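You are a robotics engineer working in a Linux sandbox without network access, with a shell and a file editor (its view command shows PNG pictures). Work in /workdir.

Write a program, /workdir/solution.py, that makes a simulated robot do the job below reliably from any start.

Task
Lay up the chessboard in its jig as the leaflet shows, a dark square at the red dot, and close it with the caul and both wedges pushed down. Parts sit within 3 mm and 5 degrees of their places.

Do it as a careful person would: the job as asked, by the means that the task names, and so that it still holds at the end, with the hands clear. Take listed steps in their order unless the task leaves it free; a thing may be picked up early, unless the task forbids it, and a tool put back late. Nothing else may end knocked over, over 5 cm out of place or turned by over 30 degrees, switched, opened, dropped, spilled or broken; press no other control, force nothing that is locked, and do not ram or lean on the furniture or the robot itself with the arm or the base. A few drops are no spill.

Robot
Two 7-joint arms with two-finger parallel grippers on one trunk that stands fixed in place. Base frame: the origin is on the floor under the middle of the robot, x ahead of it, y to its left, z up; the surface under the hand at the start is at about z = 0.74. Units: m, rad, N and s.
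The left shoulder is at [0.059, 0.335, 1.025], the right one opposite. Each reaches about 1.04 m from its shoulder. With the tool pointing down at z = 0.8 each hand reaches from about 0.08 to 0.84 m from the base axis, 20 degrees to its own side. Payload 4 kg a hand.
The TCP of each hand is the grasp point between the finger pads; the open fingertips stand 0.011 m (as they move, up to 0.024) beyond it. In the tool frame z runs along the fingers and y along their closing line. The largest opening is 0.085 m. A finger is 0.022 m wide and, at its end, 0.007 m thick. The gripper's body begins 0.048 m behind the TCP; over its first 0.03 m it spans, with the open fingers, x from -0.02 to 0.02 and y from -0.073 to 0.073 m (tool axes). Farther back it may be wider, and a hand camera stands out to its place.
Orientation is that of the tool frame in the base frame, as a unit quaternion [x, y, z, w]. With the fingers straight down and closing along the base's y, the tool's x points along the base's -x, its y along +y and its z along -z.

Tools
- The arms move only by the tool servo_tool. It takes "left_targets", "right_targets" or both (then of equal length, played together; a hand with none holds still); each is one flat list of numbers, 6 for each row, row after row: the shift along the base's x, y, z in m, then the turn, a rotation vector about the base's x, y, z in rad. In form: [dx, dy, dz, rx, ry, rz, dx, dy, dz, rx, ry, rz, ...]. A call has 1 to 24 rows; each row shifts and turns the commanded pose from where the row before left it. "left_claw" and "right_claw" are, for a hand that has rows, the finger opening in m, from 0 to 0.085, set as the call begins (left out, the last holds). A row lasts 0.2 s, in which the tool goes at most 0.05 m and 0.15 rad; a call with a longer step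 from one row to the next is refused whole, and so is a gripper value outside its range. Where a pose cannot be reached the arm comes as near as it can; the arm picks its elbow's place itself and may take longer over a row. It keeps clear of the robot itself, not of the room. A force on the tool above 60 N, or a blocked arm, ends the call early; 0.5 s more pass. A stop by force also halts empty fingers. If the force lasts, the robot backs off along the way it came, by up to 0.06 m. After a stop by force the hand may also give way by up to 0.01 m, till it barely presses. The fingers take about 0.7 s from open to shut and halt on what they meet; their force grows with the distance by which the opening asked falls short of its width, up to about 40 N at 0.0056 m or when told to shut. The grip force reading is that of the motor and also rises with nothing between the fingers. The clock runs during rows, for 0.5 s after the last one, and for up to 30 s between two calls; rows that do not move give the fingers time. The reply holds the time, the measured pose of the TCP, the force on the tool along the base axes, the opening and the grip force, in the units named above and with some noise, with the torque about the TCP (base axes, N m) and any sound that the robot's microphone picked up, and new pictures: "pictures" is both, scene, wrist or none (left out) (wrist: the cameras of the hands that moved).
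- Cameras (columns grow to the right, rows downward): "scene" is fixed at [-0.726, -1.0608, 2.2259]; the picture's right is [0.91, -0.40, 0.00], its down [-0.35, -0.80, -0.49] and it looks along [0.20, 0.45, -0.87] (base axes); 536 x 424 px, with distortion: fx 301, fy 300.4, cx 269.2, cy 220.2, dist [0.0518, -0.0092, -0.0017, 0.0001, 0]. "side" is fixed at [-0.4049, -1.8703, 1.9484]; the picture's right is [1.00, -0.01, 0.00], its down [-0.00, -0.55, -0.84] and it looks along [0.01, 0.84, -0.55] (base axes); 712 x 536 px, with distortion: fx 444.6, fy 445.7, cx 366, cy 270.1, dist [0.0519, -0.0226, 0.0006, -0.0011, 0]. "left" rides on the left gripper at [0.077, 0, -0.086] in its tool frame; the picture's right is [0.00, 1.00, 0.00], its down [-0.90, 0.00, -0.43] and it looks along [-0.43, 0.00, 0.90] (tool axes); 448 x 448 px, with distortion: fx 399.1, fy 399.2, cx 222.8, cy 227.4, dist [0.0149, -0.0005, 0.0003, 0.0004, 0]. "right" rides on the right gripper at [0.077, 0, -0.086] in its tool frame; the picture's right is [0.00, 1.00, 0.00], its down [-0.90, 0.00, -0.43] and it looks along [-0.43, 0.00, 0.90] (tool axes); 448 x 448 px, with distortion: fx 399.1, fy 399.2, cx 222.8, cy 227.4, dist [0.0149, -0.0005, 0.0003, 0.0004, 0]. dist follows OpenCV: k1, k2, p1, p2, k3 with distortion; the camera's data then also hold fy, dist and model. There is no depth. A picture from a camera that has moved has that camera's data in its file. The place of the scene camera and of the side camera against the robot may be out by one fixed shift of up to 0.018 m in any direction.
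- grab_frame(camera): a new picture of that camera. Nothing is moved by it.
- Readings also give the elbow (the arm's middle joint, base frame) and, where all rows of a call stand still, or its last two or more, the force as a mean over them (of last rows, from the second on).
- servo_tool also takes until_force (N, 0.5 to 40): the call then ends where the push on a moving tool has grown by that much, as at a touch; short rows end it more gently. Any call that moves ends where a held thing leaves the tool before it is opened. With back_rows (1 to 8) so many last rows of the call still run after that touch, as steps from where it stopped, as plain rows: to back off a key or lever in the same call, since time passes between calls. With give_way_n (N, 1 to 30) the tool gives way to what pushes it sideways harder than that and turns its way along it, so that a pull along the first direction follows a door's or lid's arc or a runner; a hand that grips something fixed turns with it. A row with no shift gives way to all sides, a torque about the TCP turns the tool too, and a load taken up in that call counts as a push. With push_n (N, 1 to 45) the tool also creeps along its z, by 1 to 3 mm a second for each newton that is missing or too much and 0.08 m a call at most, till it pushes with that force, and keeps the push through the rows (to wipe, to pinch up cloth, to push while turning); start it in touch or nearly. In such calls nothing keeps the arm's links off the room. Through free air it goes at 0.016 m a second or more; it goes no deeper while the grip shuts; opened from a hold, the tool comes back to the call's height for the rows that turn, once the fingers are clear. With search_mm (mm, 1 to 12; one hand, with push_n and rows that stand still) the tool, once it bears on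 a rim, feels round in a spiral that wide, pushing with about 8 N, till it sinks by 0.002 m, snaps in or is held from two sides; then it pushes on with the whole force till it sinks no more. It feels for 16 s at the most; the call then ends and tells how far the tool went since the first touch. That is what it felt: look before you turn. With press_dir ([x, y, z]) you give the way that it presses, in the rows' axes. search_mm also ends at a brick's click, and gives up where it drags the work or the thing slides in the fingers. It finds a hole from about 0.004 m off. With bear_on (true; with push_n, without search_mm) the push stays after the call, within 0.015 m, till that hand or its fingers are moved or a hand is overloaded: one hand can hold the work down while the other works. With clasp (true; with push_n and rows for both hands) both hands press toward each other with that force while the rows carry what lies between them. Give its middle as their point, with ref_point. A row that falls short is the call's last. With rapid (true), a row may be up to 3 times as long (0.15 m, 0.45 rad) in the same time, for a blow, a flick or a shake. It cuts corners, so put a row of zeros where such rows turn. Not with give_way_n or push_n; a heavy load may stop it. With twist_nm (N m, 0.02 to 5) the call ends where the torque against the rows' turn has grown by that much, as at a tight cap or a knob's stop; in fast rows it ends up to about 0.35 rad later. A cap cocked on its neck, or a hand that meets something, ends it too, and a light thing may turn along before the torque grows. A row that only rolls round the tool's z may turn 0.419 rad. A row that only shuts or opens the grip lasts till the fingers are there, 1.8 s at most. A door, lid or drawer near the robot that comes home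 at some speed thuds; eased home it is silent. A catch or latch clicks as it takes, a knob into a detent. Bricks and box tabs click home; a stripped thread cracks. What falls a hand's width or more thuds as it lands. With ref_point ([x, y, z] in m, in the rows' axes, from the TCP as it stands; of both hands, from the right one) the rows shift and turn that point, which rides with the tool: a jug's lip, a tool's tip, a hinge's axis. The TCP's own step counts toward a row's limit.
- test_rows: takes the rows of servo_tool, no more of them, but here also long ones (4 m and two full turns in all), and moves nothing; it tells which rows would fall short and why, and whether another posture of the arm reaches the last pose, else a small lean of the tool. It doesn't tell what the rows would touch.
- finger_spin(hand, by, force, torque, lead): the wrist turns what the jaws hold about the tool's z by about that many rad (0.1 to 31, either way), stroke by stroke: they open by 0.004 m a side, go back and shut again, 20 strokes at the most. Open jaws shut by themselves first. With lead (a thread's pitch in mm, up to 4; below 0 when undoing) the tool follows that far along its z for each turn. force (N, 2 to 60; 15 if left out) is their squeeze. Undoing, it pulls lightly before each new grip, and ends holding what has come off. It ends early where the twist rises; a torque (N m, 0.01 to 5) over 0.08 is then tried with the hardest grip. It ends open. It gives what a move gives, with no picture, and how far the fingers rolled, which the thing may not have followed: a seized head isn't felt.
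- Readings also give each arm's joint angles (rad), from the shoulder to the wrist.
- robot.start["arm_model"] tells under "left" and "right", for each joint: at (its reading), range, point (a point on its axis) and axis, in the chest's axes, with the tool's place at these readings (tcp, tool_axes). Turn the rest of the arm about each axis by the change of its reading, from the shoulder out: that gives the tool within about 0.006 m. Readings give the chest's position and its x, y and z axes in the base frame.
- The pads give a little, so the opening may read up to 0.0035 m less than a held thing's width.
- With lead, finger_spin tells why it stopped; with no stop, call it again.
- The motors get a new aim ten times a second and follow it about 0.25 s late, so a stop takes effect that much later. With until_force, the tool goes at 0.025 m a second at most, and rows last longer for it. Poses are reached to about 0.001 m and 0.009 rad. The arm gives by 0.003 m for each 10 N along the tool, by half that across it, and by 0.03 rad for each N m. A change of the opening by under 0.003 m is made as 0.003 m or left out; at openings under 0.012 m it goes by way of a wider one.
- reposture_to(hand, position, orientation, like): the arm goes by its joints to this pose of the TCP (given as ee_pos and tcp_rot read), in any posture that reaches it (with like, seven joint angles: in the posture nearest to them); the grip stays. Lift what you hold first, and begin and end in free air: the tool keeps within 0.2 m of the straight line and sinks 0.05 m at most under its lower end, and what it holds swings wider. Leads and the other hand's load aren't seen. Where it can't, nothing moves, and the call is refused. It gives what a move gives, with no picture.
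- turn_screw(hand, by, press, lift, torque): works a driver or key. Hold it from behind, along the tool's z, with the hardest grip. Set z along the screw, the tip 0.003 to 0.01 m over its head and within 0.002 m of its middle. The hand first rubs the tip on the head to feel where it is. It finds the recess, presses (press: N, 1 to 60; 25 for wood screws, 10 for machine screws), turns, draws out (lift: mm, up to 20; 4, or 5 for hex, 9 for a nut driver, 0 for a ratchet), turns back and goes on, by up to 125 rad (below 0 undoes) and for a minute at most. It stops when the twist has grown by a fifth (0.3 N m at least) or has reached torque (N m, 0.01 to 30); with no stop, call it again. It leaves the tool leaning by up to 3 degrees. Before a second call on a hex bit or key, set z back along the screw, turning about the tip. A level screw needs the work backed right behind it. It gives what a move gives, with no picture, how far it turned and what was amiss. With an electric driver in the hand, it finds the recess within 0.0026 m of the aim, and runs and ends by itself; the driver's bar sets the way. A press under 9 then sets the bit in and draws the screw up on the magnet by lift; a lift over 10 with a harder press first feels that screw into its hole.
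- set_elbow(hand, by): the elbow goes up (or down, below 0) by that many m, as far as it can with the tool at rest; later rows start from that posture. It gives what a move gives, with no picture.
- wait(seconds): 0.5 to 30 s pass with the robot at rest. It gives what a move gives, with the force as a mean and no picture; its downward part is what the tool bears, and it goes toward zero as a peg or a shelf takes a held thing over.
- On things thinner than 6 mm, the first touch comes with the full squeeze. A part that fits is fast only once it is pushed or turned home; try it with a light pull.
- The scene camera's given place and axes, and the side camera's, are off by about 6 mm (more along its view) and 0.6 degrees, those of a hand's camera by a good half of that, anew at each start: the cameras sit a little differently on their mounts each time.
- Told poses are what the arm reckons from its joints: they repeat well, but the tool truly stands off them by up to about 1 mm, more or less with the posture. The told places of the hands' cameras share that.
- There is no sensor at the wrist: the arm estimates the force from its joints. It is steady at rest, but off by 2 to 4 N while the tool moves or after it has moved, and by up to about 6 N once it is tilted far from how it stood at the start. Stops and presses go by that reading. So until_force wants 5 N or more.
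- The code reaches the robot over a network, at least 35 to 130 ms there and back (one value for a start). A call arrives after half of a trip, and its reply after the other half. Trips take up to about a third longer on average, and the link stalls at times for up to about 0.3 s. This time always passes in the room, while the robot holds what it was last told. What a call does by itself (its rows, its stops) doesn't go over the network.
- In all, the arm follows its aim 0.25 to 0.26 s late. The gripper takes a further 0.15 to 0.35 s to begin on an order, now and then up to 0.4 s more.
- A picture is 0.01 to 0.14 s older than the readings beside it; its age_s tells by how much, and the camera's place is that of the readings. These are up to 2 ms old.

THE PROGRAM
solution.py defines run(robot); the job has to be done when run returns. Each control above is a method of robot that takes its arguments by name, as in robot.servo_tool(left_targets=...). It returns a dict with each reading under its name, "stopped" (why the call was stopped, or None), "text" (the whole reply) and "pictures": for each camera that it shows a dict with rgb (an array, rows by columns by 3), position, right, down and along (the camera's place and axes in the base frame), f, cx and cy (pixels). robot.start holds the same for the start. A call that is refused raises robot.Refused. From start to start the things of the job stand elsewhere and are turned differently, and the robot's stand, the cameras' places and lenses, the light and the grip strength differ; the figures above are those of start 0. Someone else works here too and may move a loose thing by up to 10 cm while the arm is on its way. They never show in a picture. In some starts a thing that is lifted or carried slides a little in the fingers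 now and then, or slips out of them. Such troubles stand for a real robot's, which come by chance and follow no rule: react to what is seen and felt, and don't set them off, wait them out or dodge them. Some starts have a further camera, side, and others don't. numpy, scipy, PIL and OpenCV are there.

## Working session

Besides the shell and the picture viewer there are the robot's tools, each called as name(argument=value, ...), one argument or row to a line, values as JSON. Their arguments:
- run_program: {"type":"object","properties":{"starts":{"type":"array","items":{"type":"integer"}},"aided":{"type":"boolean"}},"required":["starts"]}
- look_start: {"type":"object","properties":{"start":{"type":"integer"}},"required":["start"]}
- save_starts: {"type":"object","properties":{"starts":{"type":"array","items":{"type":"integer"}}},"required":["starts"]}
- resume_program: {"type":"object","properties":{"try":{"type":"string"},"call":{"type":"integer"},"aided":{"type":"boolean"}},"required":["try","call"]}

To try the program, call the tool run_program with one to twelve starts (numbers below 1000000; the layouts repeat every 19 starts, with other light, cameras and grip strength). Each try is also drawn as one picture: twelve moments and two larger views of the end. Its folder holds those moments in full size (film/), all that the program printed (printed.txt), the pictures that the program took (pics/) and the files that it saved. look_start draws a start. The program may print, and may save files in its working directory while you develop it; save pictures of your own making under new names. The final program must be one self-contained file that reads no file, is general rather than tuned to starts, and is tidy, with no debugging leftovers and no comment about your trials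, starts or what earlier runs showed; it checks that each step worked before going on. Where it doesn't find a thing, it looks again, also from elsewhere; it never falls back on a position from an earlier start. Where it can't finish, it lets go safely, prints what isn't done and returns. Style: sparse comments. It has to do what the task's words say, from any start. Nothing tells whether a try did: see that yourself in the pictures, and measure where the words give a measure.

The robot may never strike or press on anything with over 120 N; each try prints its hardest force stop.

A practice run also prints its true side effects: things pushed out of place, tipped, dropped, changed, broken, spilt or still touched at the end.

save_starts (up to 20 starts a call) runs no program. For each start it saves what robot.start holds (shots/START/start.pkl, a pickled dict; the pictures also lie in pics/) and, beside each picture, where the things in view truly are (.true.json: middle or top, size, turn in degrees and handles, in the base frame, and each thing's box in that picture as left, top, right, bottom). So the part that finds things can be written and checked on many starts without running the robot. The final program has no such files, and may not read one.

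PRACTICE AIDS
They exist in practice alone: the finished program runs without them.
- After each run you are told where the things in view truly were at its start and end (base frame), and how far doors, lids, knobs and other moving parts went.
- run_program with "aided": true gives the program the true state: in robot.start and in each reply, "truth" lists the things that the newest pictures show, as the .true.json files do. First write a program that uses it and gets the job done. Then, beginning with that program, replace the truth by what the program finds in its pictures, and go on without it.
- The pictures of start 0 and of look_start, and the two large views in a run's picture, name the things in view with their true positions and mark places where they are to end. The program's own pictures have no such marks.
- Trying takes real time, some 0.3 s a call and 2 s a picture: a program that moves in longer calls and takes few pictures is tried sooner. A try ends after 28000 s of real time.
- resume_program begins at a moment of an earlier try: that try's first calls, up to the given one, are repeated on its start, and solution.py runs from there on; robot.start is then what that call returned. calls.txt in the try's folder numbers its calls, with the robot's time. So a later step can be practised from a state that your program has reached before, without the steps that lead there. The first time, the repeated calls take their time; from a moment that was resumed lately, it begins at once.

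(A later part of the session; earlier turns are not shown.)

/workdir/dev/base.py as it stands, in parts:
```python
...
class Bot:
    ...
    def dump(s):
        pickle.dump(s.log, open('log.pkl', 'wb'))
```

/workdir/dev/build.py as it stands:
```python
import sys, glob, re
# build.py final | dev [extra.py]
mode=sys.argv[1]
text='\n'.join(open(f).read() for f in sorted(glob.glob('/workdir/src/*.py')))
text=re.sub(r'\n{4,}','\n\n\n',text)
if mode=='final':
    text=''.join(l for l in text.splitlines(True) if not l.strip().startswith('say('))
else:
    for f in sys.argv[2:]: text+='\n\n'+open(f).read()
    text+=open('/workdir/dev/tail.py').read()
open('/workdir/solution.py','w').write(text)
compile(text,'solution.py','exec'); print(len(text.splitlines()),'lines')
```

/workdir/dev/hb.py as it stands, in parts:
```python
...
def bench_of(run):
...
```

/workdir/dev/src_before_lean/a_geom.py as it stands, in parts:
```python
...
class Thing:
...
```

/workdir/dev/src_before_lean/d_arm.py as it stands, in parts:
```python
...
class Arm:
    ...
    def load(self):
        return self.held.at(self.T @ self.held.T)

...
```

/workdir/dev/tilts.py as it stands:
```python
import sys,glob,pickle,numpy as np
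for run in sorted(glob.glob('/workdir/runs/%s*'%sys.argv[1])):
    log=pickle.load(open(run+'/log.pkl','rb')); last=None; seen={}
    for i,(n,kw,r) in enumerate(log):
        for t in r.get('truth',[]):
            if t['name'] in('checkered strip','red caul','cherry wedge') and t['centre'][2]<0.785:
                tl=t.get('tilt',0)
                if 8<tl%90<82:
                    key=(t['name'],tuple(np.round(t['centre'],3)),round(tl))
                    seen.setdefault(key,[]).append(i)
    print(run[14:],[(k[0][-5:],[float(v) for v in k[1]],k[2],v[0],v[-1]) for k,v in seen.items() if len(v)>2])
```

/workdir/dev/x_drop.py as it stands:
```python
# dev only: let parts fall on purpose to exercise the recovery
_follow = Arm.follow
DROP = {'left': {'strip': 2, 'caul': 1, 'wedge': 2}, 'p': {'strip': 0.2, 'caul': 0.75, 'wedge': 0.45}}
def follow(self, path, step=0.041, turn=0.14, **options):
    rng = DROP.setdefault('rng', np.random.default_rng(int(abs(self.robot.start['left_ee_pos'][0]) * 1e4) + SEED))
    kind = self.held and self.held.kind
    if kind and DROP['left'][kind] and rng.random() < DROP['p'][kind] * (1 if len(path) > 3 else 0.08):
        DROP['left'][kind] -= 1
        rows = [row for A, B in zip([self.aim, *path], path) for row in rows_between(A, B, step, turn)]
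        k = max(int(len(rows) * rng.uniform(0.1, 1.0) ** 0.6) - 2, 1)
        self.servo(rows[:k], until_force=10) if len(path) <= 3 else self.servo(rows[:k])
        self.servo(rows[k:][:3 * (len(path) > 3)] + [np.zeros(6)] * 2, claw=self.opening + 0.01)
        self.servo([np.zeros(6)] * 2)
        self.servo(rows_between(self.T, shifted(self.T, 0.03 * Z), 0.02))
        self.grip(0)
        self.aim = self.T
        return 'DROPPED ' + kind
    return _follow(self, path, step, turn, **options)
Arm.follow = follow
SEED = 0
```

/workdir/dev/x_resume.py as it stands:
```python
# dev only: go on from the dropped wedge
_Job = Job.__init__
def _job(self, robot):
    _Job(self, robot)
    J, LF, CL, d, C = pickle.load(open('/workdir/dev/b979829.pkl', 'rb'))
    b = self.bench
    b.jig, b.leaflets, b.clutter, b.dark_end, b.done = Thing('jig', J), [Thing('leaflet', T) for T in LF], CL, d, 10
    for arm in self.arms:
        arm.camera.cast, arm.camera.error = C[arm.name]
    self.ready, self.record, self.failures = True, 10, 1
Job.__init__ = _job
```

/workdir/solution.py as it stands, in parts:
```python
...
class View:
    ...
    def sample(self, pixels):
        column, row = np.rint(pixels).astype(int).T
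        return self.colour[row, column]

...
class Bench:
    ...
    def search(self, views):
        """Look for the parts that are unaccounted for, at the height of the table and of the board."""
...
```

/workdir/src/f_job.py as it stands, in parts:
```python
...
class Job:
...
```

```bash
cd /workdir; cat dev/hb.py; cat dev/t33.py; sed -n 180,190p runs/033_start9/calls.txt | cut -c1-200
```

```text
# harness: rebuild a calibrated bench from a run's log
exec(open('/workdir/dev/layouts.py').read().split("if __name__")[0])
import re
VERB=[False]
def say(*a):
    if VERB[0]: print(*a)
def rundir(run): return run if os.path.isdir(run) else sorted(glob.glob(f'/workdir/runs/{run}*'))[-1]
def bench_of(run):
    run=rundir(run); log=load_run(run); said=open(run+'/said.txt').read()
    n=int(re.findall(r'\[(\d+)\] found',said)[0])
    cache=f'/tmp/hb_{os.path.basename(run)}.pkl'
    if os.path.exists(cache): J,C,d,LF,CL=pickle.load(open(cache,'rb'))
    else:
        V,cams=views_of(log,first=max(1,n-21),last=n); b=Bench(); b.find_fixtures(list(V.values()))
        for h in ('right','left'): b.calibrate(cams[h],[v for v in V.values() if v.arm==h])
        b.find_dot(list(V.values())); b.search(list(V.values())); b.map_clutter(list(V.values()))
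        J,C,d,LF,CL=b.jig.T,{h:(c.cast,c.error) for h,c in cams.items()},b.dark_end,[t.T for t in b.leaflets],b.clutter; pickle.dump((J,C,d,LF,CL),open(cache,'wb'))
    b=Bench(); b.jig=Thing('jig',J); b.dark_end=d; b.leaflets=[Thing('leaflet',T) for T in LF]; b.clutter=CL; cams={h:Camera() for h in C}
    for h in C: cams[h].cast,cams[h].error=C[h]
    return b,cams,log
def truth_at(log,i,span=0):
    seen={}
    for r in log[max(i-span,0):i+1]:
        for t in r[2].get('truth',[]): seen[(t['name'],tuple(t['centre']))]=t
    return list(seen.values())
def show(p): return p and (p.kind[0],(p.middle*1000).round().astype(int).tolist(),round(heading(p.T[:3,0])/DEG),p.T[2,:3].round(2).tolist())
exec(open('/workdir/dev/hb.py').read())
b,cams,log=bench_of('033_start9')
V=lambda i: list(views_of(log,cams,i,i)[0].values())
rd=lambda p: p and (p.kind[0],(p.middle*1000).round(1).tolist(),round(heading(p.T[:3,0])/DEG),round(np.degrees(np.arccos(abs(p.T[2,2])))))
def vs(i,j):
    return list(views_of(log,cams,i,j)[0].values())
for done,extra,glance,study in ((5,[Thing('strip',pose((.632,.101,.749),np.pi*Z))],(189,189),(190,192)),(7,[],(363,363),(364,369)),(7,[],(370,376),(356,358))):
  for flip in (0,1):
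    b.done=done; b.loose=[e.at(e.T@pose(turn=flip*np.pi*Z)) for e in extra]
    if flip and not extra: continue
    b.loose+=[Thing('caul',pose((.72,.39,.755))),Thing('wedge',pose((.66,-.54,.761))),Thing('wedge',pose((.54,-.6,.761)))]+[Thing('strip',pose((.87,-.46,.749)))]*(done==5)
    t=time.time(); b.search(vs(*glance)); p=b.loose[-1]; print(rd(p),round(time.time()-t,1))
    t=time.time(); p=b.confirm(p,vs(*study)); print('  studied',rd(p),round(time.time()-t,1))
    if p:
        arms=[Arm(FakeRobot(log[0][2]),h) for h in ('left','right')]; P=Planner(b,arms)
        for a in arms: a.aim=a.T=a.park; a.joints=next(a.postures(a.park))
        plan=P.laying([p]); print('  plan',plan and (plan.taking.arm.name,(hand_angles(plan.taking.T)/DEG).round(),plan.taking.opening,(plan.taking.held.middle*1000).round(1)))
180 421.5 s servo_tool
181 422.5 s servo_tool
182 423.5 s servo_tool
183 425.4 s servo_tool
184 428.6 s servo_tool
185 429.6 s wait
186 430.6 s servo_tool
187 431.7 s wait
188 432.9 s servo_tool
189 436.0 s servo_tool
190 440.4 s servo_tool
```

```bash
cd /workdir; cat > dev/mkres.py <<'EOF'
# mkres.py RUN DONE: dev/x_resume.py goes on from that run with DONE parts laid
import sys
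exec(open('/workdir/dev/hb.py').read())
b,cams,log=bench_of(sys.argv[1])
pickle.dump((b.jig.T,[t.T for t in b.leaflets],b.clutter,b.dark_end,{h:(c.cast,c.error) for h,c in cams.items()}),open('/workdir/dev/res.pkl','wb'))
open('/workdir/dev/x_resume.py','w').write('''# dev only: go on from an earlier moment
_Job = Job.__init__
def _job(self, robot):
    _Job(self, robot)
    J, LF, CL, d, C = pickle.load(open('/workdir/dev/res.pkl', 'rb'))
    b = self.bench
    b.jig, b.leaflets, b.clutter, b.dark_end, b.done = Thing('jig', J), [Thing('leaflet', T) for T in LF], CL, d, %d
    for arm in self.arms:
        arm.camera.cast, arm.camera.error = C[arm.name]
    self.ready, self.record, self.failures = True, b.done, 1
Job.__init__ = _job
'''%int(sys.argv[2]))
EOF
python dev/mkres.py 033_start9 5 && python dev/build.py dev dev/x_resume.py
```

```text
1668 lines
```

resume_program(
  try="033_start9",
  call=184,
  aided=true,
)

```text
start 9: the program ran to its end; ended at 1113 s after 242 calls; force stops 0; side effects: none; picture: runs/035_start9/film.png
truly, at the start (base frame, m): checkered strip middle [0.632, 0.095, 0.749], turned -86.0 degrees; checkered strip middle [0.631, 0.152, 0.749], turned 96.0 degrees; checkered strip middle [0.608, 0.221, 0.749], turned 80.0 degrees; checkered strip middle [0.647, 0.314, 0.749], turned -88.0 degrees; checkered strip middle [0.7, -0.281, 0.749], turned 91.0 degrees; checkered strip middle [0.617, -0.332, 0.749], turned 94.0 degrees; checkered strip middle [0.45, -0.436, 0.749], turned 63.0 degrees; checkered strip middle [0.874, -0.46, 0.749], turned 21.0 degrees; red caul middle [0.72, 0.39, 0.755], turned 82.0 degrees; cherry wedge middle [0.545, -0.598, 0.761], turned 1.0 degrees; cherry wedge middle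 [0.663, -0.541, 0.761], turned 79.0 degrees
truly, at the end (base frame, m): checkered strip middle [0.654, -0.094, 0.761], turned 90.0 degrees; checkered strip middle [0.654, -0.07, 0.761], turned -90.0 degrees; checkered strip middle [0.655, -0.118, 0.761], turned -90.0 degrees; checkered strip middle [0.654, -0.046, 0.761], turned 90.0 degrees; checkered strip middle [0.654, -0.022, 0.761], turned -90.0 degrees; checkered strip middle [0.656, 0.002, 0.761], turned 90.0 degrees; checkered strip middle [0.655, 0.026, 0.761], turned -90.0 degrees; checkered strip middle [0.655, -0.142, 0.761], turned 90.0 degrees; red caul middle [0.654, -0.162, 0.767], turned 90.0 degrees; cherry wedge middle [0.706, -0.182, 0.773], turned -90.0 degrees; cherry wedge middle [0.604, -0.181, 0.773], turned -90.0 degrees; pointed oak bar middle [0.595, 0.499, 0.749], turned 1.0 degrees; pointed oak bar middle [0.595, 0.546, 0.749], turned 5.0 degrees; pointed oak bar middle [0.595, 0.593, 0.749], turned -2.0 degrees; pointed oak bar middle [0.595, 0.64, 0.749], turned 5.0 degrees; pointed oak bar middle [0.71, 0.499, 0.749], turned 3.0 degrees
[20] DRAG strip [0.6112 0.0743 0.7533] [-0.12   -0.0006  0.    ] left [65.4084  0.      0.
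[25] SETBACK the strip is not where it was left
Setback with 5 of 11 parts laid: the strip is not where it was left.
[35] DRAG strip [0.6329 0.1034 0.749 ] [-0.05   0.049  0.   ] left [20.4084  0.      0.   
[76] DRAG strip [ 0.8739 -0.4584  0.749 ] [-0.1124 -0.0421  0.    ] right [155.4084 -22.  
[81] SETBACK the strip is not where it was left
Setback with 6 of 11 parts laid: the strip is not where it was left.
[94] DRAG strip [0.6095 0.0786 0.7485] [-0.0213  0.0212  0.    ] left [65.4084  0.      0.
cpu 134 s, calls 243
```

```bash
cd /workdir; cut -c1-230 runs/035_start9/said.txt | sed -n 1,45p; python dev/tilts.py 035; python - <<'EOF'
import pickle,numpy as np
log=pickle.load(open('/workdir/runs/035_start9/log.pkl','rb'))
last=None
for i,(n,kw,r) in enumerate(log[:130]):
    s=[(tuple(np.round(t['centre'],3).tolist()),t['yaw'],t.get('tilt',0)) for t in r.get('truth',[]) if t['name']=='checkered strip' and (0.04<t['centre'][1]<0.2 or t['centre'][1]<-.3)]
    if s and s!=last: print(i,n,s); last=s
EOF
```

```text
[15] stock 5 [('s', [633, 103, 749]), ('s', [611, 69, 756]), ('s', [875, -458, 749]), ('c', [721, 391, 755]), ('w', [663, -539, 761]), ('w', [545, -597, 761])]
[19] studied ('strip', array([0.6112, 0.0743, 0.7533]), array([0.0024, 0.541 , 0.841 ]))
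[20] DRAG strip [0.6112 0.0743 0.7533] [-0.12   -0.0006  0.    ] left [65.4084  0.      0.    ]
[20] stays 0.95 0.86 [-0.2 -0.1  0. ]
[25] SETBACK the strip is not where it was left
[30] stock 5 [('s', [633, 103, 749]), ('s', [875, -458, 749]), ('c', [721, 391, 755]), ('w', [663, -539, 761]), ('w', [545, -597, 761]), ('s', [609, 79, 748])]
[34] studied ('strip', array([0.6329, 0.1034, 0.749 ]), array([-0., -0.,  1.]))
[35] DRAG strip [0.6329 0.1034 0.749 ] [-0.05   0.049  0.   ] left [20.4084  0.      0.    ]
[35] stays 0.88 0.96 [-0.2  0.3 -0. ]
[39] lies [-71.1 244.6 -12.  178.9]
[41] confirmed strip [ 0.3 -0.4 -0. ] by left [179.  11.  -0.]
[43] stays 1.0 0.96 [-0.2 -0.2 -0. ]
[50] in hand 0.94 0.96 [-1.4  1.   1.2] [-0.1 -0.1  0.1]
[50] jig [-0.3  0.3 -0.   3.2] 0.9
[56] against [ 1.4 -0.4 -0.1] [ 3.1 -1.9  0.5]
[59] down [ 0.6 -0.3 -2.9] [-0.8 -1.5  2.7]
[62] lies [ -0.3 -17.7  -0.    0.2]
[65] poked True [-0.6 24.4  1. ] [ 0.7 -4.3  0. ]
[68] lies [0.1 0.1 0.  0.3]
[74] reposture right [-0.6  0.1 -0.2  1.7 -0.2  1.   0.5] [-0.7  0.1 -0.3  1.7 -0.1  1.   0.4]
[75] studied ('strip', array([ 0.8739, -0.4584,  0.749 ]), array([ 0., -0.,  1.]))
[76] DRAG strip [ 0.8739 -0.4584  0.749 ] [-0.1124 -0.0421  0.    ] right [155.4084 -22.       0.    ]
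[76] stays 0.88 0.9 [ 0.   0.1 -0. ]
[81] SETBACK the strip is not where it was left
[87] stock 6 [('c', [721, 391, 755]), ('w', [663, -539, 761]), ('w', [545, -597, 761]), ('s', [609, 79, 748]), ('s', [801, -485, 749])]
[93] studied ('strip', array([0.6095, 0.0786, 0.7485]), array([ 0.0009, -0.0147,  0.9999]))
[94] DRAG strip [0.6095 0.0786 0.7485] [-0.0213  0.0212  0.    ] left [65.4084  0.      0.    ]
[94] stays 1.0 0.88 [-0.2  0.1  0. ]
[98] lies [-65.  215.4 -12.5 179. ]
[99] confirmed strip [ 0.1 -0.3  0. ] by left [-179.   11.   -1.]
[101] stays 1.0 0.97 [-0.2 -0.   0. ]
[105] in hand 0.94 0.96 [-1.5  1.   0.3] [-0.4 -0.2  0.1]
[105] jig [ 0.1  0.1 -0.   1.2] 0.9
[111] against [1.3 0.1 1.1] [ 2.2 -2.5 -0.1]
[114] down [ 0.2  0.5 -3. ] [ 0.8 -0.3  5.1]
[117] lies [ -0.5 -16.9  -0.    0.3]
[120] poked True [-1.1 23.6  1.8] [-0.1 -4.2  1.1]
[123] lies [-0.5 -0.3 -0.   0.3]
[126] confirmed strip [ 0.   0.3 -0. ] by right [124. -22.   0.]
[128] stays 1.0 0.98 [-0.2  0.2 -0. ]
[134] in hand 0.81 0.88 [-0.3 -0.1  1. ] [ 0.2 -0.3 -0. ]
[134] jig [-1.6 -1.1 -0.1 -1.2] 0.91
[137] against [1.  0.4 0.8] [ 2.1 -0.6 -2.1]
[140] down [ 0.8  1.  -3.2] [-3.2 -0.2  4.5]
[143] lies [  0.4 -15.8  -0.    0.2]
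035_start9 [('strip', [0.61, 0.073, 0.754], 35, 0, 20)]
0 start [((0.632, 0.101, 0.749), -89.0, 0), ((0.61, 0.073, 0.754), 90.0, 35), ((0.874, -0.46, 0.749), 21.0, 0)]
21 servo_tool [((0.632, 0.102, 0.749), -89.0, 0), ((0.611, 0.074, 0.754), 90.0, 33), ((0.874, -0.46, 0.749), 21.0, 0)]
22 servo_tool [((0.632, 0.102, 0.749), -89.0, 0), ((0.609, 0.077, 0.749), 90.0, 0), ((0.874, -0.46, 0.749), 21.0, 0)]
37 servo_tool [((0.585, 0.149, 0.749), -91.0, 0), ((0.609, 0.077, 0.749), 90.0, 0), ((0.874, -0.46, 0.749), 21.0, 0)]
38 servo_tool [((0.584, 0.15, 0.749), -91.0, 0), ((0.609, 0.077, 0.749), 90.0, 0), ((0.874, -0.46, 0.749), 21.0, 0)]
49 servo_tool [((0.609, 0.077, 0.749), 90.0, 0), ((0.874, -0.46, 0.749), 21.0, 0)]
77 servo_tool [((0.609, 0.077, 0.749), 90.0, 0), ((0.875, -0.46, 0.749), 21.0, 0)]
78 servo_tool [((0.609, 0.077, 0.749), 90.0, 0), ((0.801, -0.486, 0.749), 34.0, 0)]
96 servo_tool [((0.59, 0.097, 0.749), 91.0, 0), ((0.801, -0.486, 0.749), 34.0, 0)]
97 servo_tool [((0.589, 0.097, 0.749), 91.0, 0), ((0.801, -0.486, 0.749), 34.0, 0)]
103 servo_tool [((0.589, 0.098, 0.749), 91.0, 0), ((0.801, -0.486, 0.749), 34.0, 0)]
104 servo_tool [((0.801, -0.486, 0.749), 34.0, 0)]
```

```bash
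cd /workdir; sed -i 's/^SEED = .*/SEED = 11/' dev/x_drop.py; python dev/build.py dev dev/x_drop.py
```

```text
1677 lines
```

run_program(
  starts=[0,3,7,11,16,18],
  aided=true,
)

```text
start 0: the program ran to its end; ended at 912 s after 415 calls; force stops 0; side effects: none; picture: runs/036_start0/film.png
truly, at the start (base frame, m): checkered strip middle [0.503, 0.142, 0.749], turned -80.0 degrees; checkered strip middle [0.535, 0.218, 0.749], turned -85.0 degrees; checkered strip middle [0.606, 0.27, 0.749], turned 90.0 degrees; checkered strip middle [0.594, 0.348, 0.749], turned 77.0 degrees; checkered strip middle [0.539, -0.201, 0.749], turned 87.0 degrees; checkered strip middle [0.69, -0.255, 0.749], turned 95.0 degrees; checkered strip middle [0.601, -0.316, 0.749], turned -95.0 degrees; checkered strip middle [0.682, -0.387, 0.749], turned -102.0 degrees; red caul middle [0.648, 0.428, 0.755], turned -89.0 degrees; cherry wedge middle [0.461, -0.381, 0.761], turned 56.0 degrees; cherry wedge middle [0.581, -0.467, 0.761], turned -117.0 degrees; leaflet middle [0.874, 0.053, 0.873], turned -78.0 degrees
truly, at the end (base frame, m): checkered strip middle [0.604, -0.068, 0.761], turned -90.0 degrees; checkered strip middle [0.605, 0.004, 0.761], turned 90.0 degrees; checkered strip middle [0.605, -0.02, 0.761], turned -90.0 degrees; checkered strip middle [0.605, 0.028, 0.761], turned 90.0 degrees; checkered strip middle [0.605, -0.092, 0.761], turned 90.0 degrees; checkered strip middle [0.605, 0.052, 0.761], turned 90.0 degrees; checkered strip middle [0.606, 0.076, 0.761], turned -90.0 degrees; checkered strip middle [0.605, -0.044, 0.761], turned 90.0 degrees; red caul middle [0.604, -0.112, 0.767], turned 90.0 degrees;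 cherry wedge middle [0.657, -0.131, 0.773], turned -90.0 degrees; cherry wedge middle [0.553, -0.131, 0.773], turned -90.0 degrees; pointed oak bar middle [0.545, 0.549, 0.749], turned 1.0 degrees; pointed oak bar middle [0.545, 0.596, 0.749], turned 5.0 degrees; pointed oak bar middle [0.545, 0.643, 0.749], turned -2.0 degrees; pointed oak bar middle [0.66, 0.549, 0.749], turned 3.0 degrees; pointed oak bar middle [0.66, 0.596, 0.749], turned -5.0 degrees
[87] SETBACK DROPPED strip
Setback with 2 of 11 parts laid: DROPPED strip.
[135] SETBACK DROPPED strip
Setback with 3 of 11 parts laid: DROPPED strip.
[298] SETBACK DROPPED caul
Setback with 8 of 11 parts laid: DROPPED caul.
[306] STAGING caul [0.5949 0.1434 0.7648] 0 False [0.45  0.    0.825]
[370] SETBACK DROPPED wedge
Setback with 9 of 11 parts laid: DROPPED wedge.
cpu 85 s, calls 416

start 3: the program ran to its end; ended at 1108 s after 468 calls; force stops 0; side effects: none; picture: runs/036_start3/film.png
truly, at the start (base frame, m): checkered strip middle [0.644, 0.151, 0.749], turned -96.0 degrees; checkered strip middle [0.632, 0.211, 0.749], turned -84.0 degrees; checkered strip middle [0.623, 0.269, 0.749], turned 85.0 degrees; checkered strip middle [0.538, 0.347, 0.749], turned -93.0 degrees; checkered strip middle [0.572, -0.222, 0.749], turned 94.0 degrees; checkered strip middle [0.445, 0.015, 0.749], turned 179.0 degrees; checkered strip middle [0.608, -0.321, 0.749], turned -101.0 degrees; checkered strip middle [0.63, -0.435, 0.749], turned -78.0 degrees; red caul middle [0.572, 0.423, 0.755], turned -111.0 degrees; cherry wedge middle [0.487, -0.428, 0.761], turned -101.0 degrees; cherry wedge middle [0.753, -0.542, 0.761], turned -24.0 degrees; pointed oak bar middle [0.545,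 0.549, 0.749], turned 1.0 degrees
truly, at the end (base frame, m): checkered strip middle [0.605, 0.052, 0.761], turned 90.0 degrees; checkered strip middle [0.605, 0.028, 0.761], turned -90.0 degrees; checkered strip middle [0.605, 0.004, 0.761], turned 90.0 degrees; checkered strip middle [0.605, -0.092, 0.761], turned 90.0 degrees; checkered strip middle [0.605, -0.044, 0.761], turned 90.0 degrees; checkered strip middle [0.605, 0.076, 0.761], turned -90.0 degrees; checkered strip middle [0.606, -0.068, 0.761], turned -90.0 degrees; checkered strip middle [0.605, -0.02, 0.761], turned -90.0 degrees; red caul middle [0.604, -0.112, 0.767], turned -90.0 degrees; cherry wedge middle [0.657, -0.13, 0.773], turned -90.0 degrees; cherry wedge middle [0.552, -0.131, 0.773], turned -90.0 degrees; pointed oak bar middle [0.545, 0.549, 0.749], turned 1.0 degrees; pointed oak bar middle [0.545, 0.596, 0.749], turned 5.0 degrees; pointed oak bar middle [0.545, 0.643, 0.749], turned -2.0 degrees; pointed oak bar middle [0.66, 0.549, 0.749], turned 3.0 degrees; pointed oak bar middle [0.66, 0.596, 0.749], turned -5.0 degrees
[144] SETBACK DROPPED strip
Setback with 4 of 11 parts laid: DROPPED strip.
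[192] SETBACK the strip is not as it was
Setback with 5 of 11 parts laid: the strip is not as it was.
[294] SETBACK DROPPED caul
Setback with 8 of 11 parts laid: DROPPED caul.
[302] SETBACK the caul has moved
Setback with 8 of 11 parts laid: the caul has moved.
[368] SETBACK DROPPED wedge
Setback with 10 of 11 parts laid: DROPPED wedge.
[376] SETBACK a part is not where it seemed to be
Setback with 10 of 11 parts laid: a part is not where it seemed to be.
[398] SETBACK DROPPED wedge
Setback with 10 of 11 parts laid: DROPPED wedge.
[419] STAGING wedge [ 0.5371 -0.0704  0.7762] 0 False [ 0.51   -0.2229  0.8203]
cpu 149 s, calls 469

start 7: the program ran to its end; ended at 1241 s after 527 calls; force stops 0; side effects: none; picture: runs/036_start7/film.png
truly, at the start (base frame, m): checkered strip middle [0.668, 0.105, 0.749], turned 91.0 degrees; checkered strip middle [0.63, 0.153, 0.749], turned -93.0 degrees; checkered strip middle [0.685, 0.236, 0.749], turned 92.0 degrees; checkered strip middle [0.75, 0.415, 0.749], turned -94.0 degrees; checkered strip middle [0.512, -0.291, 0.749], turned 82.0 degrees; checkered strip middle [0.76, -0.378, 0.749], turned -94.0 degrees; checkered strip middle [0.571, -0.595, 0.749], turned -81.0 degrees; checkered strip middle [0.66, -0.492, 0.749], turned -79.0 degrees; red caul middle [0.377, 0.244, 0.755], turned -95.0 degrees; cherry wedge middle [0.512, -0.393, 0.761], turned -75.0 degrees; cherry wedge middle [0.678, -0.315, 0.761], turned 97.0 degrees
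truly, at the end (base frame, m): checkered strip middle [0.604, -0.118, 0.761], turned -90.0 degrees; checkered strip middle [0.605, -0.022, 0.761], turned -90.0 degrees; checkered strip middle [0.605, -0.094, 0.761], turned 90.0 degrees; checkered strip middle [0.604, -0.046, 0.761], turned 90.0 degrees; checkered strip middle [0.604, 0.002, 0.761], turned 90.0 degrees; checkered strip middle [0.605, -0.07, 0.761], turned -90.0 degrees; checkered strip middle [0.604, 0.026, 0.761], turned -90.0 degrees; checkered strip middle [0.605, -0.142, 0.761], turned 90.0 degrees; red caul middle [0.604, -0.162, 0.767], turned -90.0 degrees; cherry wedge middle [0.657, -0.182, 0.773], turned -90.0 degrees; cherry wedge middle [0.553, -0.181, 0.773], turned -90.0 degrees; pointed oak bar middle [0.545, 0.499, 0.749], turned 1.0 degrees; pointed oak bar middle [0.545, 0.546, 0.749], turned 5.0 degrees; pointed oak bar middle [0.545, 0.593, 0.749], turned -2.0 degrees; pointed oak bar middle [0.66, 0.499, 0.749], turned 3.0 degrees; pointed oak bar middle [0.545, 0.64, 0.749], turned 5.0 degrees
[65] SETBACK DROPPED strip
Setback with 1 of 11 parts laid: DROPPED strip.
[74] STAGING strip [ 0.5754 -0.1412  0.7704] 0 False [0.45  0.    0.825]
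[163] SETBACK DROPPED strip
Setback with 3 of 11 parts laid: DROPPED strip.
[283] STAGING strip [ 0.5928 -0.3375  0.752 ] 0 False [0.45  0.    0.825]
[286] SETBACK the strip has moved
Setback with 7 of 11 parts laid: the strip has moved.
[295] STAGING strip [ 0.5812 -0.4044  0.752 ] 0 False [0.45  0.    0.825]
[357] SETBACK DROPPED caul
Setback with 8 of 11 parts laid: DROPPED caul.
[413] STAGING wedge [ 0.6765 -0.2904  0.7466] 0 False [ 0.57   -0.3201  0.8178]
[425] SETBACK DROPPED wedge
Setback with 10 of 11 parts laid: DROPPED wedge.
[433] STAGING wedge [ 0.5794 -0.3364  0.7503] 0 False [ 0.42   -0.2871  0.8178]
[460] SETBACK DROPPED wedge
Setback with 10 of 11 parts laid: DROPPED wedge.
[468] STAGING wedge [ 0.5352 -0.1621  0.8025] 1 False [ 0.57   -0.3238  0.8071]
[485] STAGING wedge [ 0.5699 -0.3014  0.7466] 0 False [ 0.42   -0.2529  0.8178]
cpu 129 s, calls 528

start 11: the program ran to its end; ended at 1078 s after 468 calls; force stops 0; side effects: none; picture: runs/036_start11/film.png
truly, at the start (base frame, m): checkered strip middle [0.685, 0.109, 0.749], turned 83.0 degrees; checkered strip middle [0.596, 0.173, 0.749], turned -88.0 degrees; checkered strip middle [0.612, 0.262, 0.749], turned 74.0 degrees; checkered strip middle [0.389, 0.007, 0.749], turned -149.0 degrees; checkered strip middle [0.577, -0.253, 0.749], turned 86.0 degrees; checkered strip middle [0.592, -0.307, 0.749], turned -95.0 degrees; checkered strip middle [0.605, -0.366, 0.749], turned 86.0 degrees; checkered strip middle [0.663, -0.522, 0.749], turned -171.0 degrees; red caul middle [0.422, 0.346, 0.755], turned -178.0 degrees; cherry wedge middle [0.382, -0.507, 0.761], turned -94.0 degrees; cherry wedge middle [0.571, -0.567, 0.761], turned -23.0 degrees; pointed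 oak bar middle [0.545, 0.499, 0.749], turned 1.0 degrees; pointed oak bar middle [0.66, 0.499, 0.749], turned 3.0 degrees; leaflet middle [0.878, -0.171, 0.873], turned -84.0 degrees; pointed oak bar middle [0.545, 0.546, 0.749], turned 5.0 degrees
truly, at the end (base frame, m): checkered strip middle [0.605, -0.094, 0.761], turned 90.0 degrees; checkered strip middle [0.606, -0.046, 0.761], turned 90.0 degrees; checkered strip middle [0.605, -0.07, 0.761], turned -90.0 degrees; checkered strip middle [0.606, -0.022, 0.761], turned -90.0 degrees; checkered strip middle [0.605, -0.142, 0.761], turned 90.0 degrees; checkered strip middle [0.606, 0.002, 0.761], turned 90.0 degrees; checkered strip middle [0.606, 0.026, 0.761], turned -90.0 degrees; checkered strip middle [0.605, -0.118, 0.761], turned -90.0 degrees; red caul middle [0.604, -0.162, 0.767], turned 90.0 degrees; cherry wedge middle [0.552, -0.181, 0.773], turned -90.0 degrees; cherry wedge middle [0.657, -0.181, 0.773], turned -90.0 degrees; pointed oak bar middle [0.545, 0.499, 0.749], turned 1.0 degrees; pointed oak bar middle [0.545, 0.546, 0.749], turned 5.0 degrees; pointed oak bar middle [0.545, 0.593, 0.749], turned -2.0 degrees; pointed oak bar middle [0.66, 0.499, 0.749], turned 3.0 degrees; pointed oak bar middle [0.545, 0.64, 0.749], turned 5.0 degrees
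[118] SETBACK DROPPED strip
Setback with 3 of 11 parts laid: DROPPED strip.
[127] STAGING strip [0.5697 0.0963 0.7676] 0 False [0.45  0.    0.825]
[216] SETBACK DROPPED strip
Setback with 5 of 11 parts laid: DROPPED strip.
[317] SETBACK DROPPED caul
Setback with 8 of 11 parts laid: DROPPED caul.
[362] SETBACK DROPPED wedge
Setback with 9 of 11 parts laid: DROPPED wedge.
[399] STAGING wedge [ 0.605  -0.2482  0.7466] 0 False [ 0.51   -0.3429  0.8308]
[412] SETBACK DROPPED wedge
Setback with 10 of 11 parts laid: DROPPED wedge.
[422] STAGING wedge [ 0.5906 -0.2585  0.7466] 0 False [ 0.51   -0.3429  0.8178]
cpu 110 s, calls 469

start 16: the program ran to its end; ended at 1023 s after 453 calls; force stops 0; side effects: none; picture: runs/036_start16/film.png
truly, at the start (base frame, m): checkered strip middle [0.493, 0.156, 0.749], turned -89.0 degrees; checkered strip middle [0.546, 0.208, 0.749], turned -91.0 degrees; checkered strip middle [0.664, 0.258, 0.749], turned 94.0 degrees; checkered strip middle [0.57, 0.33, 0.749], turned -88.0 degrees; checkered strip middle [0.545, -0.228, 0.749], turned 92.0 degrees; checkered strip middle [0.595, -0.275, 0.749], turned 90.0 degrees; checkered strip middle [0.646, -0.337, 0.749], turned -93.0 degrees; checkered strip middle [0.619, -0.406, 0.749], turned 84.0 degrees; red caul middle [0.613, 0.375, 0.755], turned 91.0 degrees; cherry wedge middle [0.482, -0.468, 0.761], turned -143.0 degrees; cherry wedge middle [0.75, -0.486, 0.761], turned -74.0 degrees
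truly, at the end (base frame, m): checkered strip middle [0.605, -0.068, 0.761], turned -90.0 degrees; checkered strip middle [0.605, -0.02, 0.761], turned -90.0 degrees; checkered strip middle [0.605, -0.044, 0.761], turned 90.0 degrees; checkered strip middle [0.605, -0.092, 0.761], turned 90.0 degrees; checkered strip middle [0.605, 0.052, 0.761], turned 90.0 degrees; checkered strip middle [0.605, 0.028, 0.761], turned -90.0 degrees; checkered strip middle [0.604, 0.004, 0.761], turned 90.0 degrees; checkered strip middle [0.605, 0.076, 0.761], turned -90.0 degrees; red caul middle [0.604, -0.112, 0.767], turned -90.0 degrees; cherry wedge middle [0.657, -0.131, 0.773], turned -90.0 degrees; cherry wedge middle [0.552, -0.131, 0.773], turned -90.0 degrees; pointed oak bar middle [0.545, 0.549, 0.749], turned 1.0 degrees; pointed oak bar middle [0.545, 0.596, 0.749], turned 5.0 degrees; pointed oak bar middle [0.545, 0.643, 0.749], turned -2.0 degrees; pointed oak bar middle [0.66, 0.549, 0.749], turned 3.0 degrees; pointed oak bar middle [0.66, 0.596, 0.749], turned -5.0 degrees
[80] SETBACK stopped in row 15 (right hand): the held thing left the tool; the commanded p
Setback with 2 of 11 parts laid: stopped in row 15 (right hand): the held thing left the tool; the commanded pose is now the measured one.
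[159] SETBACK DROPPED strip
Setback with 4 of 11 parts laid: DROPPED strip.
[246] STAGING strip [0.6161 0.1289 0.752 ] 0 False [0.45  0.    0.825]
[316] SETBACK DROPPED caul
Setback with 8 of 11 parts laid: DROPPED caul.
[363] SETBACK DROPPED wedge
Setback with 9 of 11 parts laid: DROPPED wedge.
[413] SETBACK DROPPED wedge
Setback with 10 of 11 parts laid: DROPPED wedge.
cpu 106 s, calls 454

start 18: the program ran to its end; ended at 1030 s after 435 calls; force stops 0; side effects: none; picture: runs/036_start18/film.png
truly, at the start (base frame, m): checkered strip middle [0.495, 0.24, 0.749], turned -73.0 degrees; checkered strip middle [0.776, 0.255, 0.749], turned -89.0 degrees; checkered strip middle [0.5, 0.436, 0.749], turned -84.0 degrees; checkered strip middle [0.582, 0.315, 0.749], turned -93.0 degrees; checkered strip middle [0.336, -0.359, 0.749], turned 27.0 degrees; checkered strip middle [0.455, -0.152, 0.749], turned 61.0 degrees; checkered strip middle [0.598, -0.25, 0.749], turned -98.0 degrees; checkered strip middle [0.571, -0.324, 0.749], turned 77.0 degrees; red caul middle [0.667, 0.506, 0.755], turned -101.0 degrees; cherry wedge middle [0.568, -0.412, 0.761], turned 95.0 degrees; cherry wedge middle [0.756, -0.342, 0.761], turned 59.0 degrees; leaflet middle [0.868, -0.028, 0.873], turned -100.0 degrees
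truly, at the end (base frame, m): checkered strip middle [0.606, 0.102, 0.761], turned 90.0 degrees; checkered strip middle [0.605, 0.006, 0.761], turned 90.0 degrees; checkered strip middle [0.606, -0.018, 0.761], turned 90.0 degrees; checkered strip middle [0.605, -0.042, 0.761], turned -90.0 degrees; checkered strip middle [0.605, 0.03, 0.761], turned -90.0 degrees; checkered strip middle [0.605, 0.078, 0.761], turned -90.0 degrees; checkered strip middle [0.605, 0.054, 0.761], turned 90.0 degrees; checkered strip middle [0.606, 0.126, 0.761], turned -90.0 degrees; red caul middle [0.604, -0.063, 0.767], turned 90.0 degrees; cherry wedge middle [0.656, -0.081, 0.773], turned -90.0 degrees; cherry wedge middle [0.553, -0.081, 0.773], turned -90.0 degrees; pointed oak bar middle [0.545, 0.599, 0.749], turned 1.0 degrees; pointed oak bar middle [0.545, 0.646, 0.749], turned 5.0 degrees; pointed oak bar middle [0.66, 0.599, 0.749], turned 3.0 degrees; pointed oak bar middle [0.545, 0.693, 0.749], turned -2.0 degrees; pointed oak bar middle [0.66, 0.646, 0.749], turned -5.0 degrees
[53] SETBACK the strip has moved
Setback with 1 of 11 parts laid: the strip has moved.
[72] SETBACK DROPPED strip
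Setback with 1 of 11 parts laid: DROPPED strip.
[118] SETBACK DROPPED strip
Setback with 2 of 11 parts laid: DROPPED strip.
[240] STAGING strip [0.5419 0.2035 0.752 ] 0 False [0.45  0.    0.825]
[295] STAGING strip [0.6043 0.1835 0.752 ] 0 False [0.45  0.    0.825]
cpu 95 s, calls 436
```

```bash
cd /workdir; python dev/ok.py 036; python dev/tilts.py 036; grep -E "^\[(36[89]|37[0-9]|38[0-9]|39[0-9]|4[01][0-9])\]" runs/036_start3/said.txt | cut -c1-200
```

```text
036_start0 max mm [1.  0.3 0. ] yaw 0.0 tilt 180 setbacks 4 OK
036_start11 max mm [1.  0.3 0. ] yaw 0.0 tilt 0 setbacks 5 OK
036_start16 max mm [1.  0.3 0. ] yaw 0.0 tilt 0 setbacks 5 OK
036_start18 max mm [1. 1. 0.] yaw 0.0 tilt 180 setbacks 3 OK
036_start3 max mm [1.  1.3 0. ] yaw 0.0 tilt 0 setbacks 7 OK
036_start7 max mm [1.  0.7 0. ] yaw 0.0 tilt 0 setbacks 6 OK
036_start0 [('strip', [0.58, 0.128, 0.759], 139, 84, 102)]
036_start11 [('strip', [0.569, 0.097, 0.768], 81, 115, 133), ('wedge', [0.604, -0.248, 0.747], 81, 360, 406), ('wedge', [0.59, -0.258, 0.747], 81, 409, 429)]
036_start16 []
036_start18 []
036_start3 [('wedge', [0.536, -0.07, 0.777], 81, 395, 426)]
036_start7 [('wedge', [0.675, -0.29, 0.747], 81, 160, 419), ('wedge', [0.569, -0.301, 0.747], 81, 479, 490)]
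[368] SETBACK DROPPED wedge
[373] stock 10 [('w', [561, -93, 786])]
[376] studied None
[376] SETBACK a part is not where it seemed to be
[381] stock 10 [('w', [558, -114, 803])]
[385] studied ('wedge', array([ 0.5581, -0.1134,  0.8032]), array([-0.0078, -0.1634,  0.9865]))
[386] confirmed wedge [ 0.  -0.3  0. ] by right [-89.  -9.   1.]
[388] stays 0.66 0.95 [-0.1 -0.6  0. ]
[398] SETBACK DROPPED wedge
[404] reposture left [-0.6  0.1 -0.2  1.7 -0.2  1.   0.5] [-0.6  0.1 -0.2  1.7 -0.2  1.   0.5]
[406] reposture right [-0.6  0.1 -0.2  1.7 -0.2  1.   0.5] [-0.6  0.1 -0.2  1.7 -0.1  1.   0.4]
[416] review [ 0.8 -0.3 -0.   0.1] 0.92 0.89
[416] review [ 0.5 -0.2  0.   0.2] 0.97 0.89
[416] review [ 0.5 -0.4  0.   0.1] 0.97 0.92
[416] review [ 0.6 -0.4  0.   0.1] 0.98 0.91
[416] review [ 0.  -0.3  0.   0.1] 0.99 0.92
[416] review [-0.3 -0.4 -0.   0. ] 0.98 0.92
[416] review [-0.3 -0.4 -0.   0.1] 0.99 0.91
[416] review [-0.3 -0.3 -0.   0.1] 0.99 0.88
[416] review [-0.8 -0.3 -0.   0.1] 0.99 0.82
[416] review [-0.4  0.4 -0.   0.1] 0.74 0.92
[419] studied ('wedge', array([ 0.5371, -0.0704,  0.7762]), array([-0.0115,  0.9866,  0.1626]))
[419] STAGING wedge [ 0.5371 -0.0704  0.7762] 0 False [ 0.51   -0.2229  0.8203]
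```

```bash
cd /workdir; python dev/build.py final; cp solution.py dev/final_v4.py; grep -n -E "say\(|pickle|open\(|truth|SPY" solution.py; awk 'length>125' solution.py | head; python -m pyflakes solution.py 2>&1 | head; grep -n "#" solution.py; python - <<'EOF'
import random,glob,re
used={int(re.search(r'start(\d+)',d).group(1)) for d in glob.glob('/workdir/runs/*')}
random.seed(20270412)
out=[]
for lay in random.sample(range(19),19)+random.sample(range(19),5):
    while True:
        n=random.randrange(1000,1000000)
        if n%19==lay and n not in used: out.append(n); break
print(out[:12]); print(out[12:])
EOF
```

```text
1588 lines
python3.13: No module named pyflakes
16:# ---------------------------------------------------------------- poses and shapes
210:# ---------------------------------------------------------------- pictures
212:# Log green, log red/green and log blue/green of each material's top face, against the table's.
278:        # The hue of pale things is unknown where the picture is overexposed.
412:# ---------------------------------------------------------------- finding things
752:# ---------------------------------------------------------------- arms
953:# ---------------------------------------------------------------- planning
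962:# How far toward the camera from a part's middle it may be gripped and how deep, in mm, the best first.
967:# The tilt in degrees; in mm the low edge's height and distance from its wall, and the first and last shift to the fence.
1205:# ---------------------------------------------------------------- the job
[252445, 81315, 660144, 157482, 848766, 827190, 667868, 500087, 153521, 61374, 326368, 113956]
[750804, 334602, 591524, 672717, 227515, 278536, 930698, 253487, 583834, 747670, 938724, 395903]
```

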